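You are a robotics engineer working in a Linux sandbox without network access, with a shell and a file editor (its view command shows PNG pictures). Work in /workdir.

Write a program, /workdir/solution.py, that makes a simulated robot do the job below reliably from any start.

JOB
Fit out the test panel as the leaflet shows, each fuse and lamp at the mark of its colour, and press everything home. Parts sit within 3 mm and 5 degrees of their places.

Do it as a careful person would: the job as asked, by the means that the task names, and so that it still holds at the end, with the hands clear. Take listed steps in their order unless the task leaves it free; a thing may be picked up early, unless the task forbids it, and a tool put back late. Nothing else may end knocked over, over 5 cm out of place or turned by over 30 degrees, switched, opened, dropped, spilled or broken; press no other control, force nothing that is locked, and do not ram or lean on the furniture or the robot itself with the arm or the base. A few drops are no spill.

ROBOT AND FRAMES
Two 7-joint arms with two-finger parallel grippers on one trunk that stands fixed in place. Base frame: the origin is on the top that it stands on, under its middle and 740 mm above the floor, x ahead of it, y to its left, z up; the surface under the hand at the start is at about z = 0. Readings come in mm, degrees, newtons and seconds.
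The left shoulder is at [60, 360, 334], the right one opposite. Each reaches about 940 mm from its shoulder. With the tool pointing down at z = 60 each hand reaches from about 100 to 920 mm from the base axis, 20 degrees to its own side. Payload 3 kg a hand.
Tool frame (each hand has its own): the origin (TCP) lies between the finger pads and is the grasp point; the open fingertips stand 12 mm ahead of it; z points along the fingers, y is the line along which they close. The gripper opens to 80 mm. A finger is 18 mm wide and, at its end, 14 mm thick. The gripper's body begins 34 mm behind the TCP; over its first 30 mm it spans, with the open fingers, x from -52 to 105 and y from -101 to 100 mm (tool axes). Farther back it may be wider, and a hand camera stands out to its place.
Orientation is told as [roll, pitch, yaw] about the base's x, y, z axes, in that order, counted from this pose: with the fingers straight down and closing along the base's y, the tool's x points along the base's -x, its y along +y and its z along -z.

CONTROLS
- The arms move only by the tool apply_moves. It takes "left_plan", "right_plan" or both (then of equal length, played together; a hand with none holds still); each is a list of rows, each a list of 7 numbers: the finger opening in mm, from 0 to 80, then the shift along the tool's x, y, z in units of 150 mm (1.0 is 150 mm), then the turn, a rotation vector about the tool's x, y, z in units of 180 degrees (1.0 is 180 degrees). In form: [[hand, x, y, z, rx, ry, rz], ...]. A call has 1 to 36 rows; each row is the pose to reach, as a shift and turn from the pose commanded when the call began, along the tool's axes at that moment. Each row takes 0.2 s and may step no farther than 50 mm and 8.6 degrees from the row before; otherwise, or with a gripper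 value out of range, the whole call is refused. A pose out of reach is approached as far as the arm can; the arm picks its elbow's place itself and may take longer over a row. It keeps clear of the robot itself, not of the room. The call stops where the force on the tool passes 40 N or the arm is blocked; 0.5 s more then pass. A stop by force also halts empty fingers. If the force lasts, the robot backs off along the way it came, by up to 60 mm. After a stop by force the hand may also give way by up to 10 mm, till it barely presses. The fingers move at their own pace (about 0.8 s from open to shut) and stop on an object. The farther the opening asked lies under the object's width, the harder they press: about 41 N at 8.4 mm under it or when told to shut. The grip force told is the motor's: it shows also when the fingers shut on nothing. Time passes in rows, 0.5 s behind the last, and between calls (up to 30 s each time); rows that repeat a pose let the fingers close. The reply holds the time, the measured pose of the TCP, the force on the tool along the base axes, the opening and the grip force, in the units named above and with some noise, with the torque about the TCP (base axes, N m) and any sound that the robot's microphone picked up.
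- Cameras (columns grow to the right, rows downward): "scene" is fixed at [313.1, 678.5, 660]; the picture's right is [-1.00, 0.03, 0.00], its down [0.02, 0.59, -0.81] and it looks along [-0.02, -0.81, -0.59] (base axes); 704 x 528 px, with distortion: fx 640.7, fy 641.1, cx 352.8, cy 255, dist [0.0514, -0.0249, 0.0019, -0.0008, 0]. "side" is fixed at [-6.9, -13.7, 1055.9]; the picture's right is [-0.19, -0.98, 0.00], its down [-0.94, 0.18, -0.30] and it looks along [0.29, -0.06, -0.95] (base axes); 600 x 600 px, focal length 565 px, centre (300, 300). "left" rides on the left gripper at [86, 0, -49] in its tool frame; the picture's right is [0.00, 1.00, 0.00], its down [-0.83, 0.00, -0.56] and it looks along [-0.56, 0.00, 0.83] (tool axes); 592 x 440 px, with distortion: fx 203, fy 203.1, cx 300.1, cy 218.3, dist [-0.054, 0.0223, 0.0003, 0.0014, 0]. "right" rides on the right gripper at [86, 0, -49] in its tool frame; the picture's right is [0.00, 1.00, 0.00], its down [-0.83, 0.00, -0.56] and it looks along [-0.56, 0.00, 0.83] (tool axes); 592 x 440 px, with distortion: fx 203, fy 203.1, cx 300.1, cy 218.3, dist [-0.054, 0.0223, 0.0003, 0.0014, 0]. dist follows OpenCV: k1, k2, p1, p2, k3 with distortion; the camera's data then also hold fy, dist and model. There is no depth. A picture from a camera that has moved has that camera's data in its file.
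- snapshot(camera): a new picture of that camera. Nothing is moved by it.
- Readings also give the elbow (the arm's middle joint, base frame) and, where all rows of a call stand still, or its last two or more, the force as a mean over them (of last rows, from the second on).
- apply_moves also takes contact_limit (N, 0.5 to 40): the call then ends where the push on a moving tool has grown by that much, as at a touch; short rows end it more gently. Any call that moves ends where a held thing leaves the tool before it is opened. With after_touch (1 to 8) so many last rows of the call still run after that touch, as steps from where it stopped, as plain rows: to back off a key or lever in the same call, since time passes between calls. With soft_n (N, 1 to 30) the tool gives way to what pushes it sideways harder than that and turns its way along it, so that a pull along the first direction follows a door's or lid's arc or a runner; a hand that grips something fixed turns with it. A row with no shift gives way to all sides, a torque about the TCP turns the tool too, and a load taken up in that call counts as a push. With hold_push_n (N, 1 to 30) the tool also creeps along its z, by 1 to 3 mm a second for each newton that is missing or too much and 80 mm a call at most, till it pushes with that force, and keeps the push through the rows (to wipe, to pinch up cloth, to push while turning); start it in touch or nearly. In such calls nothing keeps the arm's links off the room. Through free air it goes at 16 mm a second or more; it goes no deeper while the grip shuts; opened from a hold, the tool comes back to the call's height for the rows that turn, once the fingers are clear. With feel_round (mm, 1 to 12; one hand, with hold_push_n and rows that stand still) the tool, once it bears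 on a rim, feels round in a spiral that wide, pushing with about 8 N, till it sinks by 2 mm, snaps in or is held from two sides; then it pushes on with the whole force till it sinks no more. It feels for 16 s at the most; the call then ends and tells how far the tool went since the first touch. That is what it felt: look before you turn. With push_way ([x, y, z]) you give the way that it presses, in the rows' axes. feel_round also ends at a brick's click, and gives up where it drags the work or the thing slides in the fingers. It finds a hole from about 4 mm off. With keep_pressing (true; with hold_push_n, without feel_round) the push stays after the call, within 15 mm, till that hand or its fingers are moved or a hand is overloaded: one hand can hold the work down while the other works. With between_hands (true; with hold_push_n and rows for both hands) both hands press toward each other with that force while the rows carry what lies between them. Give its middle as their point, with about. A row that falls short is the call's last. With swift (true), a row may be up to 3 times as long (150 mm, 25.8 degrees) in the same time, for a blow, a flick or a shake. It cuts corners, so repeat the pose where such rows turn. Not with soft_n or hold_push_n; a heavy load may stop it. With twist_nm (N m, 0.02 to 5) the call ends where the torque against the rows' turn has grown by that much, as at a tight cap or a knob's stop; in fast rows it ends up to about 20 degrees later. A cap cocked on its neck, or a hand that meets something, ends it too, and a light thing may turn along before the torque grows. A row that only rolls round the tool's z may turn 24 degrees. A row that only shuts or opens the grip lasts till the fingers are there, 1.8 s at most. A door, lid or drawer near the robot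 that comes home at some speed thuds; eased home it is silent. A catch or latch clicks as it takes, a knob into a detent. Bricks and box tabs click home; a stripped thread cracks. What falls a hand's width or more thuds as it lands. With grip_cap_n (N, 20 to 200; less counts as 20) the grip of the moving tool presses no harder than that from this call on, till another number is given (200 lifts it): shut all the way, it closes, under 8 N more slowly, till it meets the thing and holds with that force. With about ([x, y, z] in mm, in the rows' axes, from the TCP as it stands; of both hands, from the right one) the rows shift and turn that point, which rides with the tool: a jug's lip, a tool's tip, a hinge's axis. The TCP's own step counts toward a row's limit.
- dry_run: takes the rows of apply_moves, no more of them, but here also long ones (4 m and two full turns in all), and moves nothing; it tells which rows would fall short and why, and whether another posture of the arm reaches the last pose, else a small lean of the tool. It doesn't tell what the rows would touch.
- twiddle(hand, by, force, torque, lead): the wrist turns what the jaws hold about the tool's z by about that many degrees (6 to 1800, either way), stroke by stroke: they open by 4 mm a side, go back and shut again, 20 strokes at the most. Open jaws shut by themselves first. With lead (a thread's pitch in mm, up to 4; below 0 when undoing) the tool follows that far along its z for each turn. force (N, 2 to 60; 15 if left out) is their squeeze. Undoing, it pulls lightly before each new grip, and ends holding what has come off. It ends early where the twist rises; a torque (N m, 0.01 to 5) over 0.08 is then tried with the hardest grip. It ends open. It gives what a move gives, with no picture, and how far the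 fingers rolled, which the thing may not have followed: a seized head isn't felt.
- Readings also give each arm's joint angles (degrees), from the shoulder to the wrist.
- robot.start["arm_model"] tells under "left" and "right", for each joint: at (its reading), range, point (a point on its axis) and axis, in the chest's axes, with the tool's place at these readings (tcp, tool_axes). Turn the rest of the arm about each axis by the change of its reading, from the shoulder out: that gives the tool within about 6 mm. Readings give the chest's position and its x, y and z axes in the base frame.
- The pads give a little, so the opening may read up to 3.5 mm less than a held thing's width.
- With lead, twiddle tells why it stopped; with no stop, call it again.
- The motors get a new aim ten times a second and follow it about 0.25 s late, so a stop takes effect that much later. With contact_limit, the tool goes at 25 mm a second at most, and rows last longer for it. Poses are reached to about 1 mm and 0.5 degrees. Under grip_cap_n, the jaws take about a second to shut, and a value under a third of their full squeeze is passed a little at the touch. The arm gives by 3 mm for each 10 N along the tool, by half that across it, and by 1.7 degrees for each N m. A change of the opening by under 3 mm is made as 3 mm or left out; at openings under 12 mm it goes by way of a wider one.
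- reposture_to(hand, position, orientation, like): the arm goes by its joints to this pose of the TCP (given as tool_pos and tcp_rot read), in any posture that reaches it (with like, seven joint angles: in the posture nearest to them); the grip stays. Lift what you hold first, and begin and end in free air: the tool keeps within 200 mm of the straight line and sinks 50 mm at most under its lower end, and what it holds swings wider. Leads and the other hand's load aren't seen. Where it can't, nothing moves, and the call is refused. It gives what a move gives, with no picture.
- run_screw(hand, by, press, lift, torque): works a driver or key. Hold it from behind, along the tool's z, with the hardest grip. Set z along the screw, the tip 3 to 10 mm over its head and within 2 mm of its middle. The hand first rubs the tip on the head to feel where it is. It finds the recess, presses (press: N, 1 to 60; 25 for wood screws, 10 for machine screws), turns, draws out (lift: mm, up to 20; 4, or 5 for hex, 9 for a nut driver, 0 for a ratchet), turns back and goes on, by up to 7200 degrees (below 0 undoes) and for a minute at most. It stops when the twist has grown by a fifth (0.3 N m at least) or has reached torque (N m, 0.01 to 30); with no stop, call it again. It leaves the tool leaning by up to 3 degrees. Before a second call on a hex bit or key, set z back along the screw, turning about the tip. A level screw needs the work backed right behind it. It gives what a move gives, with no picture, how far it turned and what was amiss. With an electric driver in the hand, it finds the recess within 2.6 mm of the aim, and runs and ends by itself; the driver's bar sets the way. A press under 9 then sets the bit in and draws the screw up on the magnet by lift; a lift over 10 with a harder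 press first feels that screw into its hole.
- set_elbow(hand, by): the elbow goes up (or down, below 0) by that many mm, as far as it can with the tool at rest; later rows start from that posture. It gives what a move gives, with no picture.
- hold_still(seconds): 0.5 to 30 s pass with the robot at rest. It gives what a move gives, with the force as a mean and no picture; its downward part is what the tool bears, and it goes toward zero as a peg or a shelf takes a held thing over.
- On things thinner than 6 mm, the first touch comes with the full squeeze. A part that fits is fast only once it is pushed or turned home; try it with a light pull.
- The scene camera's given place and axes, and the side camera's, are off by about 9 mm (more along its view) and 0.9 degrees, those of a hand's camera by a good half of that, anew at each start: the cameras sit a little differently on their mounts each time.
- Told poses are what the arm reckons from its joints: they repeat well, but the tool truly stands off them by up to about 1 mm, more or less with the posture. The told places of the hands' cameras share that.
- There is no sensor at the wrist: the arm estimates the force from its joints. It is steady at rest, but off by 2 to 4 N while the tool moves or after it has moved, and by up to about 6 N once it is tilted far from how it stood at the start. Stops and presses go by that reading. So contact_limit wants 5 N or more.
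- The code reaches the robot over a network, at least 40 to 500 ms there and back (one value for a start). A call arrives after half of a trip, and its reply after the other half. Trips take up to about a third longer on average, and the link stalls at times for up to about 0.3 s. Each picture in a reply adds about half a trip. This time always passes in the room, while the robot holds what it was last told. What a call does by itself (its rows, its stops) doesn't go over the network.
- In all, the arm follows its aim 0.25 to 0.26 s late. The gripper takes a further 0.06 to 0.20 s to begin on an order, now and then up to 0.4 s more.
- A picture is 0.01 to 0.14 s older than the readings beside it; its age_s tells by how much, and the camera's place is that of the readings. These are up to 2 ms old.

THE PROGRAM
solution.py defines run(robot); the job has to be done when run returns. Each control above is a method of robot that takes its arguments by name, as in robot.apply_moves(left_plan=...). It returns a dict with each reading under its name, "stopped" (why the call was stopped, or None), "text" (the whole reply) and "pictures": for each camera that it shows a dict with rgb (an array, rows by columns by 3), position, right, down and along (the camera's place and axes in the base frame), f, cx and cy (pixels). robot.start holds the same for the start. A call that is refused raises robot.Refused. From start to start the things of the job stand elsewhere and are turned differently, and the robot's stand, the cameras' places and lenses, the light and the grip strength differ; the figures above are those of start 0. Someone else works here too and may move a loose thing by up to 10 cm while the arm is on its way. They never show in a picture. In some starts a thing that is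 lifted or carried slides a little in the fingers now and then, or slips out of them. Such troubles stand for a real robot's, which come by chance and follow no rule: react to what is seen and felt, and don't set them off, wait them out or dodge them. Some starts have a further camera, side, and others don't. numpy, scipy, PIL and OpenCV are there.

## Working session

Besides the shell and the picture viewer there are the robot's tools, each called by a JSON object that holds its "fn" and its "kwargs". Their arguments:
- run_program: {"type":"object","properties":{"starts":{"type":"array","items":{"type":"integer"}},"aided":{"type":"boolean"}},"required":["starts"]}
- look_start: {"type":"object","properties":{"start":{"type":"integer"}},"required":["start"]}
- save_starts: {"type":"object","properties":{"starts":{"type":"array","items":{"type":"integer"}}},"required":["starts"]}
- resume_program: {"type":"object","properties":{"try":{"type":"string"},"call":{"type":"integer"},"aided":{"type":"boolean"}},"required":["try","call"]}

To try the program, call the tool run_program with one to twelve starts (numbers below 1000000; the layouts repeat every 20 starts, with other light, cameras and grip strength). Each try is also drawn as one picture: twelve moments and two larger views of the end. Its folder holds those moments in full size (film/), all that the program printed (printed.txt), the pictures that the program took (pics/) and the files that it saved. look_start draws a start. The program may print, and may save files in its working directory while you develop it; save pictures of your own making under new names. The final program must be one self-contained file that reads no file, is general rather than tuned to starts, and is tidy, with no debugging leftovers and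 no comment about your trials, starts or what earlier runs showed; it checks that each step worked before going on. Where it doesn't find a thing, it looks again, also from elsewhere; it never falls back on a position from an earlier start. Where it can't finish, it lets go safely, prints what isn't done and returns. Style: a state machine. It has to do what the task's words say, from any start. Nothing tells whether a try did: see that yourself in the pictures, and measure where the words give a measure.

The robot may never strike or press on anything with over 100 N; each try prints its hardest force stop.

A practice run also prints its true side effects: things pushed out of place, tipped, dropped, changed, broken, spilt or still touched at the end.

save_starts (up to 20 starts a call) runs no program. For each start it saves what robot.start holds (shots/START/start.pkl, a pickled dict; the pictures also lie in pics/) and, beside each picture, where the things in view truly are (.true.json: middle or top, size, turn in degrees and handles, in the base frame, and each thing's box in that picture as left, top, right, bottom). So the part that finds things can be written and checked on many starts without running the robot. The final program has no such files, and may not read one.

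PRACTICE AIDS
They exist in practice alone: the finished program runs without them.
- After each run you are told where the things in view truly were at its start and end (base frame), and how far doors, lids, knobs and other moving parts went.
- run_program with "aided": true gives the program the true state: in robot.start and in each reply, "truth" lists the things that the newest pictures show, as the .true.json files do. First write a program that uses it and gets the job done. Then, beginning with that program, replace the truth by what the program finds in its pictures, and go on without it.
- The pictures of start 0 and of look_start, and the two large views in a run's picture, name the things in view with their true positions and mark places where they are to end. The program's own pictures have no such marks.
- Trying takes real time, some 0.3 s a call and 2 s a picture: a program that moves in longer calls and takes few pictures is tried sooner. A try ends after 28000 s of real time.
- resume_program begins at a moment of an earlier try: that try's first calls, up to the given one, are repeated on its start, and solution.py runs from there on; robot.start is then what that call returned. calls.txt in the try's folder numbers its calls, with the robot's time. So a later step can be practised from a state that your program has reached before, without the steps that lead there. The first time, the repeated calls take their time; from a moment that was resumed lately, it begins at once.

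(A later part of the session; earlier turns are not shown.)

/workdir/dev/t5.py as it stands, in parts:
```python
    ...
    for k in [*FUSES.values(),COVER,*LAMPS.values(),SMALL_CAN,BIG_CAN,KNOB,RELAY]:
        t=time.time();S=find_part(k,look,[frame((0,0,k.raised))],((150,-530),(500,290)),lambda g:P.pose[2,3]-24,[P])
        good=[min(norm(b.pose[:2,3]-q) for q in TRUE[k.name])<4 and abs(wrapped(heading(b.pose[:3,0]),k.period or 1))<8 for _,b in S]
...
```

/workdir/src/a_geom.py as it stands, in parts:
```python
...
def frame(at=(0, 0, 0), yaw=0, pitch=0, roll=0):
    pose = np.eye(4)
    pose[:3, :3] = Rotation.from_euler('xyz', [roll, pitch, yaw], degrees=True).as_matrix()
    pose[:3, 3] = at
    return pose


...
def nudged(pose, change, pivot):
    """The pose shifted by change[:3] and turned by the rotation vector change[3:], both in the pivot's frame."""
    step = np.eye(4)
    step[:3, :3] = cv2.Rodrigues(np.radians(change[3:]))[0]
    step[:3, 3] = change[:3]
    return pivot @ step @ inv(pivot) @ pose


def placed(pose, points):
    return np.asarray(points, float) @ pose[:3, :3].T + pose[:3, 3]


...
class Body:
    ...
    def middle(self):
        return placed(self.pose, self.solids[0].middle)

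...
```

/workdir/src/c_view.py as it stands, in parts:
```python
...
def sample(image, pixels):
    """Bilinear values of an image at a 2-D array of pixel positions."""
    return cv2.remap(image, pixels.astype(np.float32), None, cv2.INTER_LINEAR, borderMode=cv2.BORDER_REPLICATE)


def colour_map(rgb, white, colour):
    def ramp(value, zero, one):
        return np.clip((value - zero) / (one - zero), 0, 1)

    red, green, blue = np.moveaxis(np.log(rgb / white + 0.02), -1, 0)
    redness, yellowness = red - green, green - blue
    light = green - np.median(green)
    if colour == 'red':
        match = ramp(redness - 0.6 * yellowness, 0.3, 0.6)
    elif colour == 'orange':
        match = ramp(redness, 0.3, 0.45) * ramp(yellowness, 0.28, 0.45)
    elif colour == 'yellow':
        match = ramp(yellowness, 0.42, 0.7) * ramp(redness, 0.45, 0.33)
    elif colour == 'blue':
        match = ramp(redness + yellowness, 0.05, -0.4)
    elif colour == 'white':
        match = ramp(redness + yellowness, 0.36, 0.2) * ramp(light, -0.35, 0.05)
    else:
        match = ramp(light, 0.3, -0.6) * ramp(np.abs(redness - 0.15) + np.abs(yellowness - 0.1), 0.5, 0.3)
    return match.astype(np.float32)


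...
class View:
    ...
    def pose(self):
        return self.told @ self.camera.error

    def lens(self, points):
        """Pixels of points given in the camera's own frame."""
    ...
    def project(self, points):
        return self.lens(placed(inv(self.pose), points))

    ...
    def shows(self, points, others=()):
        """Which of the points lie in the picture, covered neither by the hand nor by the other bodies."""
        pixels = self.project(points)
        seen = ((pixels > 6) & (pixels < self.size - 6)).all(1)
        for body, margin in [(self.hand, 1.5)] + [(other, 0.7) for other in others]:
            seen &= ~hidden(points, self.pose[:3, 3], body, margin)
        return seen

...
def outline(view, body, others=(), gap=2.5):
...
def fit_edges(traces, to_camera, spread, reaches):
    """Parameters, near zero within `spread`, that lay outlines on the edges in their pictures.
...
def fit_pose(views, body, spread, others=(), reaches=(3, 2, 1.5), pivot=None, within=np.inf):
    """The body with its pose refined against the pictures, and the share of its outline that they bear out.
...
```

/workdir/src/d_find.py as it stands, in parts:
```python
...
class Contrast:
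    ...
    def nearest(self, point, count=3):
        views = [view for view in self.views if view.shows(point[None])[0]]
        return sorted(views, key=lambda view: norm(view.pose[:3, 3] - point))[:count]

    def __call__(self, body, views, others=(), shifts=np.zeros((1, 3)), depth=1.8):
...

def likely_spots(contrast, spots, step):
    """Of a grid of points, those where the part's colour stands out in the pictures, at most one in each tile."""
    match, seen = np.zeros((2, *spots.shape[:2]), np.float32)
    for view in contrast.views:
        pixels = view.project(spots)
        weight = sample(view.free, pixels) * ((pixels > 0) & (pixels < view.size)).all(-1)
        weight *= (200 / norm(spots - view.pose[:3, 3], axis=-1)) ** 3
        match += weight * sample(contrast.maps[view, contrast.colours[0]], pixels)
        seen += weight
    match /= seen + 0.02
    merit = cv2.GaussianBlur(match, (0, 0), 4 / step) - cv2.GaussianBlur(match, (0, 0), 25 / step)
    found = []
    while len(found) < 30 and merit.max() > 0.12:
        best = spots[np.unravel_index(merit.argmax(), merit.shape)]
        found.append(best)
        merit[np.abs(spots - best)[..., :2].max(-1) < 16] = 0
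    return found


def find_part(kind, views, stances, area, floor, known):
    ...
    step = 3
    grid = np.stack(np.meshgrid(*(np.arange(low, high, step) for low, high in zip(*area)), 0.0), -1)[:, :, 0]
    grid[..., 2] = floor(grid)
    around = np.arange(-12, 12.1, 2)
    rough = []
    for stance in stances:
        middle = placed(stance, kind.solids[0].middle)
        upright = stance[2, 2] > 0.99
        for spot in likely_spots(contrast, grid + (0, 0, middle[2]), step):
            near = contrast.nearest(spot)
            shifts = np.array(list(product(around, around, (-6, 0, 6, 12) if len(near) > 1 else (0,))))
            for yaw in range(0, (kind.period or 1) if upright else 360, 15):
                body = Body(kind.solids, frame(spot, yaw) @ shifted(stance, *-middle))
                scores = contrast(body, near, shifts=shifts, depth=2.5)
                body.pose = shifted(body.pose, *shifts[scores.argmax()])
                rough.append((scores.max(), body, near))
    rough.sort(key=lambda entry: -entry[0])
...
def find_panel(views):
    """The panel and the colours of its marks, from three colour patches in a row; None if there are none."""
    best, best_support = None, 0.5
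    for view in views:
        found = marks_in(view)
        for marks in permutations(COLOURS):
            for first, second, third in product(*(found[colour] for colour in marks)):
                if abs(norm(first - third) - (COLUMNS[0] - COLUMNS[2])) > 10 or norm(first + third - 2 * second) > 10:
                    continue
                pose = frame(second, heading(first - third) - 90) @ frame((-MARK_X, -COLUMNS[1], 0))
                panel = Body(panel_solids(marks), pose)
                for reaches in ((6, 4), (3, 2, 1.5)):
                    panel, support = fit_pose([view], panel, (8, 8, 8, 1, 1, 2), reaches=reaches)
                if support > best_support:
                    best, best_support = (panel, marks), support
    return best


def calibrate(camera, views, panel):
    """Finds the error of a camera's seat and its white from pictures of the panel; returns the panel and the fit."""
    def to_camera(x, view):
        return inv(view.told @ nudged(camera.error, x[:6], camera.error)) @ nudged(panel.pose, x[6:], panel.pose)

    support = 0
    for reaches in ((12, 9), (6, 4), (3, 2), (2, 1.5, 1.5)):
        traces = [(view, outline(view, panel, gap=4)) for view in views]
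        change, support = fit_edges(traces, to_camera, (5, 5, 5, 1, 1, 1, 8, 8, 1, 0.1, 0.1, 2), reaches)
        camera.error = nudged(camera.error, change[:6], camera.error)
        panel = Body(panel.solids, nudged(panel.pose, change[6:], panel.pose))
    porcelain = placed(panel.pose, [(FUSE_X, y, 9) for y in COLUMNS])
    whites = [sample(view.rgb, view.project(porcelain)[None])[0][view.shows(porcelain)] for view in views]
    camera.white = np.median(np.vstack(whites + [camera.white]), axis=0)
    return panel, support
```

View /workdir/pics/a.png

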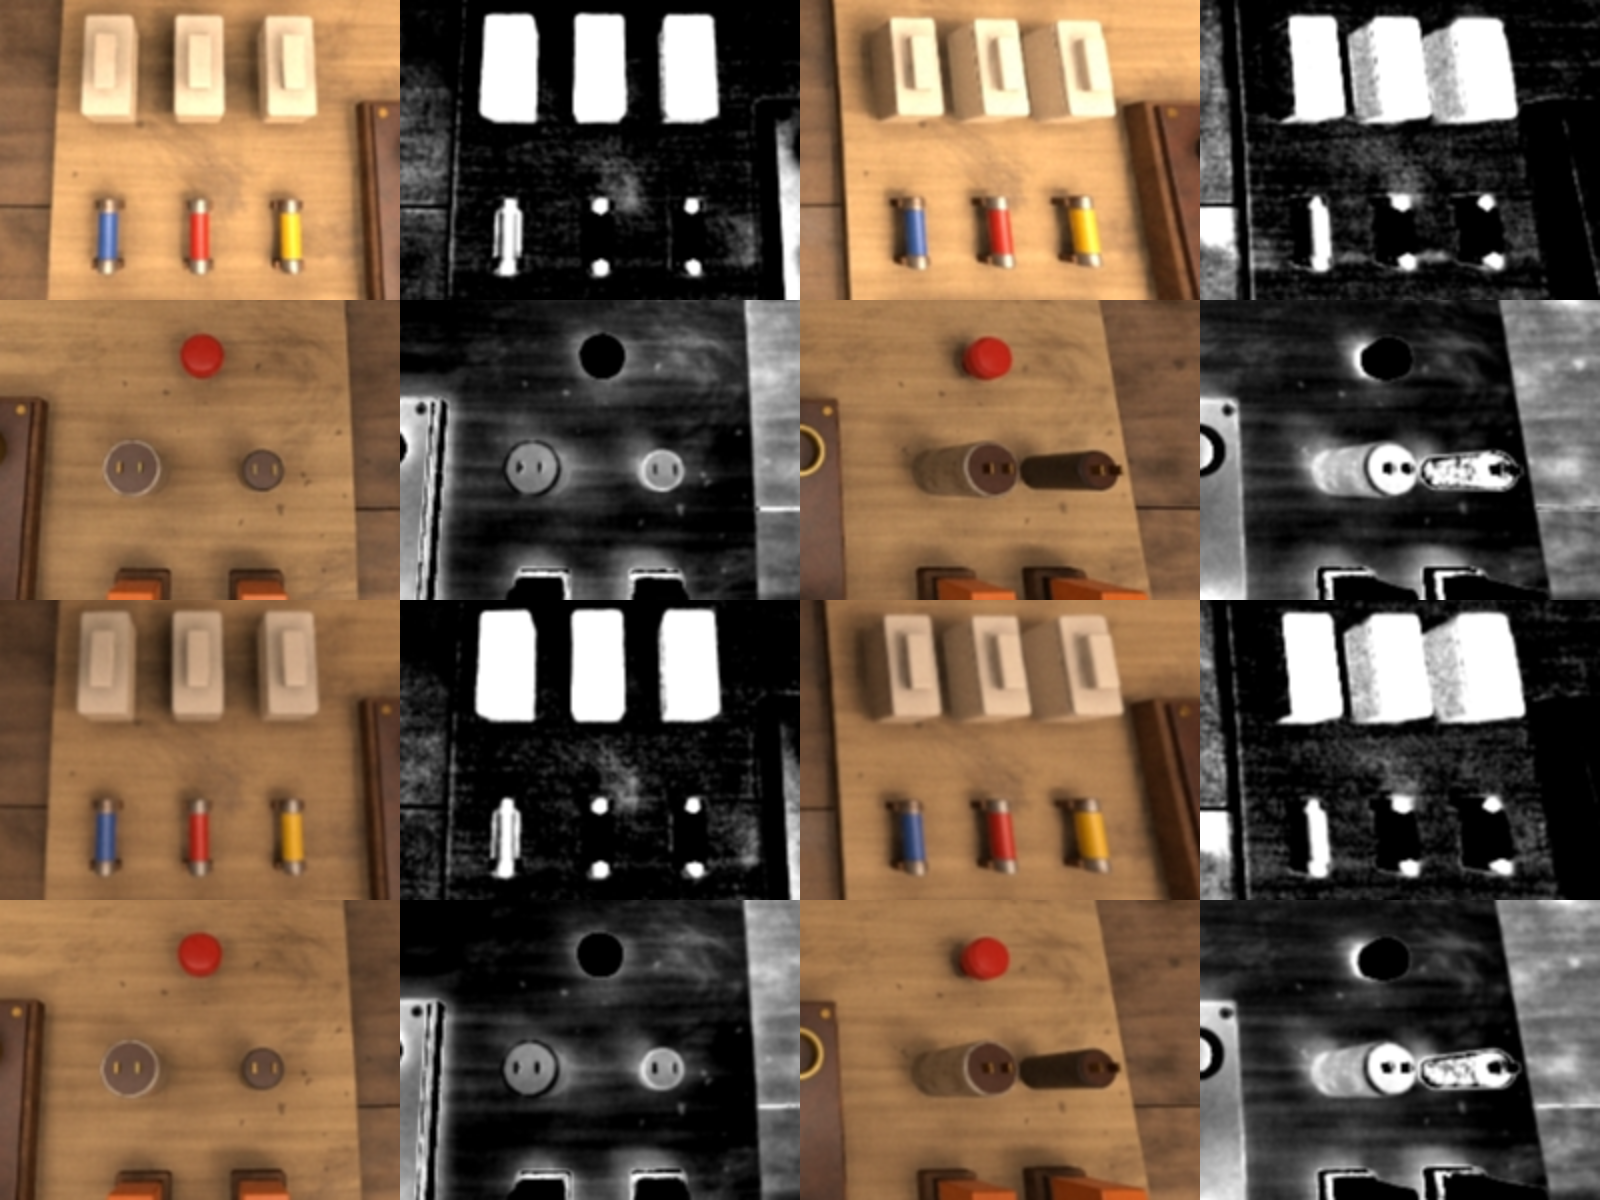

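```bash
cd /workdir; python - <<'E'
s=open('src/c_view.py').read()
s=s.replace("np.log(rgb / white + 0.02)","np.log(rgb / white + 0.04)")
s=s.replace("match = ramp(light, 0.3, -0.6) * ramp(np.abs(redness - 0.15) + np.abs(yellowness - 0.1), 0.5, 0.3)","match = ramp(light + 2.5 * yellowness, 0.85, -0.1) * ramp(np.abs(redness - 0.15), 0.4, 0.25)")
s=s.replace("ramp(redness + yellowness, 0.36, 0.2)","ramp(redness + yellowness, 0.34, 0.2)")
open('src/c_view.py','w').write(s)
s=open('src/d_find.py').read()
s=s.replace('''        views = [view for view in self.views if view.shows(point[None])[0]]
        return sorted(views, key=lambda view: norm(view.pose[:3, 3] - point))[:count]
''','''        ranges = {view: norm(view.pose[:3, 3] - point) for view in self.views if view.shows(point[None])[0]}
        return [view for view in sorted(ranges, key=ranges.get)[:count] if ranges[view] < 1.5 * min(ranges.values())]
''')
s=s.replace("def likely_spots(contrast, spots, step):","def likely_spots(contrast, spots, blur):")
s=s.replace("cv2.GaussianBlur(match, (0, 0), 4 / step) - cv2.GaussianBlur(match, (0, 0), 25 / step)","cv2.GaussianBlur(match, (0, 0), blur) - cv2.GaussianBlur(match, (0, 0), 5 * blur)")
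s=s.replace("grid + (0, 0, middle[2]), step):","grid + (0, 0, middle[2]), kind.solids[0].radius / 5 / step):")
a=s.index("def calibrate");
s=s[:a]+'''def calibrate(camera, views, panel):
    """Finds the error of a camera's seat, and its white, from pictures of the panel taken at different angles.

    Returns the panel as this camera places it, and how well the pictures agree with that.
    """
    spread = np.array([5, 5, 5, 1, 1, 1, 8, 8, 1, 0.1, 0.1, 2])
    corners = np.array(list(product((-60, 60), (-120, 120), (0,))))

    def to_camera(x, view):
        return inv(view.told @ nudged(camera.error, x[:6], camera.error)) @ nudged(panel.pose, x[6:], panel.pose)

    def adopt(x):
        camera.error = nudged(camera.error, x[:6], camera.error)
        return Body(panel.solids, nudged(panel.pose, x[6:], panel.pose))

    seen = {view: view.project(placed(found[0].pose, corners)) for view in views if (found := find_panel([view]))}
    if len(seen) < 3:
        return panel, 0.0

    def misses(x):
        return np.hstack([(view.lens(placed(to_camera(x, view), corners)) - seen[view]).ravel() for view in seen]
                         + [x / spread])

    panel = adopt(least_squares(misses, 0 * spread, loss='soft_l1').x)
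    change, support = fit_edges([(view, outline(view, panel, gap=4)) for view in views], to_camera, spread,
                                (3, 2, 1.5, 1.5))
    panel = adopt(change)
    porcelain = placed(panel.pose, [(FUSE_X, y, 9) for y in COLUMNS])
    whites = [sample(view.rgb, view.project(porcelain)[None])[0][view.shows(porcelain)] for view in views]
    camera.white = np.median(np.vstack(whites + [camera.white]), axis=0)
    return panel, support
'''
s=s.replace('''                for reaches in ((6, 4), (3, 2, 1.5)):
                    panel, support = fit_pose([view], panel, (8, 8, 8, 1, 1, 2), reaches=reaches)''','''                for reaches, within in (((4, 3), 80), ((4, 3), 140), ((3, 2, 1.5), np.inf)):
                    panel, support = fit_pose([view], panel, (8, 8, 8, 1, 1, 2), (), reaches, frame(second), within)''')
open('src/d_find.py','w').write(s)
E
sed -i 's/((150,-530),(500,290))/((170,-510),(480,270))/' dev/t5.py; python dev/t5.py 0 3 11 9| cut -c1-150
```

```text
0 ('red', 'yellow', 'blue') [ 280.71 -112.88   33.51    0.78   -0.32   -0.  ] 0.7 [253.87 253.67 230.88]
   [ 279.01 -119.85   34.93    0.04    0.08    0.21] 0.94 [253.6  219.37 176.59]
   [ 279.44 -120.57   34.83   -0.01    0.07   -0.23] 0.91 [224.02 192.2  160.19]
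   red fuse 0.7 [(0.86, 16, 0, 1)] bad [(0.65, 280, 158, 15, 170), (0.34, 401, -396, 16, 92)]
   yellow fuse 0.7 [(0.77, 15, -1, 0), (0.75, 15, 0, 1)] bad [(0.32, 204, 220, 16, 66)]
   blue fuse 1.3 [(0.76, 17, 0, -1)] bad [(0.66, 278, 224, 15, 170)]
   fuse cover 3.7 [(0.76, 11, 0, 0), (0.72, 9, 0, 1), (0.72, 10, 0, 1)] bad [(0.26, 381, 114, 10, 94)]
   red lamp 0.2 [(0.91, 10, 0, -1)] bad [(0.42, 406, -392, 10, 1)]
   yellow lamp 0.1 [(0.89, 11, 1, 2)] bad []
   blue lamp 0.2 [(0.92, 11, 0, 0)] bad []
   small capacitor 0.4 [(0.64, 12, 1, 0)] bad []
   big capacitor 0.4 [(0.6, 11, 1, 0)] bad [(0.33, 329, -429, 5, -15)]
   knob 0.1 [(0.94, 11, 2, 0)] bad [(0.42, 210, 96, 19, -3)]
   relay 3.0 [(0.76, 12, 1, 2), (0.67, 12, -1, 1)] bad [(0.63, 231, -355, 12, 178), (0.54, 231, -436, 12, 179)]
3 ('red', 'yellow', 'blue') [ 277.43 -116.39   43.88    0.17   -0.34    0.05] 0.6 [209.32 176.65 150.45]
   [ 279.76 -119.54   35.01    0.04    0.03    0.11] 0.92 [189.26 155.24 126.28]
   [ 279.42 -119.71   34.63   -0.      0.04   -0.28] 0.9 [226.05 190.81 156.03]
   red fuse 0.7 [(0.81, 16, 0, 1)] bad [(0.67, 278, 159, 15, 169), (0.39, 200, 95, 27, 92)]
   yellow fuse 0.9 [(0.73, 15, 1, 0)] bad [(0.5, 280, 97, 15, 165), (0.31, 195, 221, 17, 89)]
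   blue fuse 0.4 [(0.79, 17, 0, 0)] bad [(0.66, 278, 225, 15, 169)]
   fuse cover 3.7 [(0.77, 11, 0, 1), (0.75, 11, 2, 0), (0.73, 10, 1, 0)] bad [(0.33, 401, 154, 7, 168)]
   red lamp 0.2 [(0.94, 11, 0, -1)] bad [(0.55, 407, -391, 9, 0)]
   yellow lamp 0.1 [(0.86, 11, 2, 1)] bad []
   blue lamp 0.1 [(0.94, 10, 0, 0)] bad []
   small capacitor 0.4 [(0.64, 11, 0, 1)] bad []
   big capacitor 0.4 [(0.57, 11, 0, 1)] bad [(0.27, 329, -427, 7, 11)]
   knob 0.2 [(0.92, 11, 1, 0)] bad [(0.36, 199, 95, 18, 1), (0.34, 279, 169, 5, 2)]
   relay 3.2 [(0.71, 11, 1, 2), (0.67, 12, -1, 2)] bad [(0.59, 231, -354, 12, 178), (0.56, 232, -435, 12, 178)]
11 ('red', 'yellow', 'blue') [ 283.78 -123.68   30.33   -0.37   -0.28   -0.08] 0.6 [212.33 190.03 169.93]
   [ 279.59 -120.81   34.5    -0.01   -0.04    0.1 ] 0.89 [204.09 179.09 152.21]
   [ 280.57 -119.45   35.33    0.04    0.     -0.11] 0.93 [216.71 193.65 165.62]
   red fuse 0.7 [(0.79, 15, 0, 1)] bad [(0.76, 280, 159, 16, 171), (0.38, 201, 94, 27, 90)]
   yellow fuse 0.7 [(0.73, 16, 0, 2), (0.71, 16, 2, 0)] bad [(0.29, 205, 225, 16, 15)]
   blue fuse 0.4 [(0.78, 15, 0, 2)] bad [(0.65, 279, 223, 14, 169), (0.34, 201, 163, 27, 91)]
   fuse cover 3.8 [(0.72, 9, 0, 0), (0.71, 10, 0, 0), (0.7, 10, 2, 3)] bad [(0.39, 426, 224, 10, 0)]
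   red lamp 0.2 [(0.9, 11, -2, 0)] bad [(0.46, 404, -393, 12, 0)]
   yellow lamp 0.1 [(0.86, 10, 2, 2)] bad []
   blue lamp 0.1 [(0.96, 10, 0, -1)] bad []
   small capacitor 0.3 [(0.66, 12, 1, 0)] bad []
   big capacitor 0.4 [(0.56, 11, 1, 0)] bad [(0.31, 330, -425, 7, -29)]
   knob 0.2 [(0.96, 11, 1, 0)] bad [(0.37, 200, 95, 19, -8)]
   relay 2.2 [(0.79, 12, 1, 2), (0.72, 12, -1, 1)] bad [(0.67, 233, -354, 12, 178), (0.62, 233, -436, 12, 179)]
9 ('red', 'yellow', 'blue') [ 278.65 -120.61   28.68    0.02   -0.53   -0.08] 0.7 [220.41 200.84 183.03]
   [ 280.4  -119.72   34.52    0.05    0.04    0.02] 0.89 [214.95 191.08 166.62]
   [ 279.46 -119.11   34.96    0.01    0.04    0.08] 0.93 [222.67 199.41 169.65]
   red fuse 0.7 [(0.8, 15, 0, 2)] bad [(0.66, 279, 158, 14, 168), (0.37, 419, -393, 16, 96)]
   yellow fuse 0.8 [(0.74, 16, 0, 2), (0.71, 15, 2, 0)] bad [(0.33, 196, 220, 17, 89), (0.32, 206, 228, 18, 5)]
   blue fuse 0.3 [(0.76, 16, 0, 1)] bad [(0.67, 279, 224, 14, 170)]
   fuse cover 3.5 [(0.71, 11, 2, -3), (0.67, 10, 1, 0), (0.66, 11, 1, 0)] bad [(0.22, 381, 116, 11, 94)]
   red lamp 0.2 [(0.86, 11, -1, 0)] bad [(0.55, 410, -388, 10, 2)]
   yellow lamp 0.1 [(0.86, 10, 1, 1)] bad []
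   blue lamp 0.1 [(0.94, 10, 0, -1)] bad []
   small capacitor 0.3 [(0.68, 11, 0, 0)] bad []
   big capacitor 0.4 [(0.58, 11, 1, -1)] bad [(0.32, 331, -428, 4, 33), (0.17, 359, -215, 2, -2)]
   knob 0.2 [(0.94, 12, 1, 0)] bad [(0.35, 199, 95, 17, 8), (0.33, 280, 168, 5, -6)]
   relay 2.0 [(0.77, 12, 1, 1), (0.69, 12, -1, 1)] bad [(0.68, 232, -354, 12, 179), (0.58, 233, -435, 12, 179)]
```

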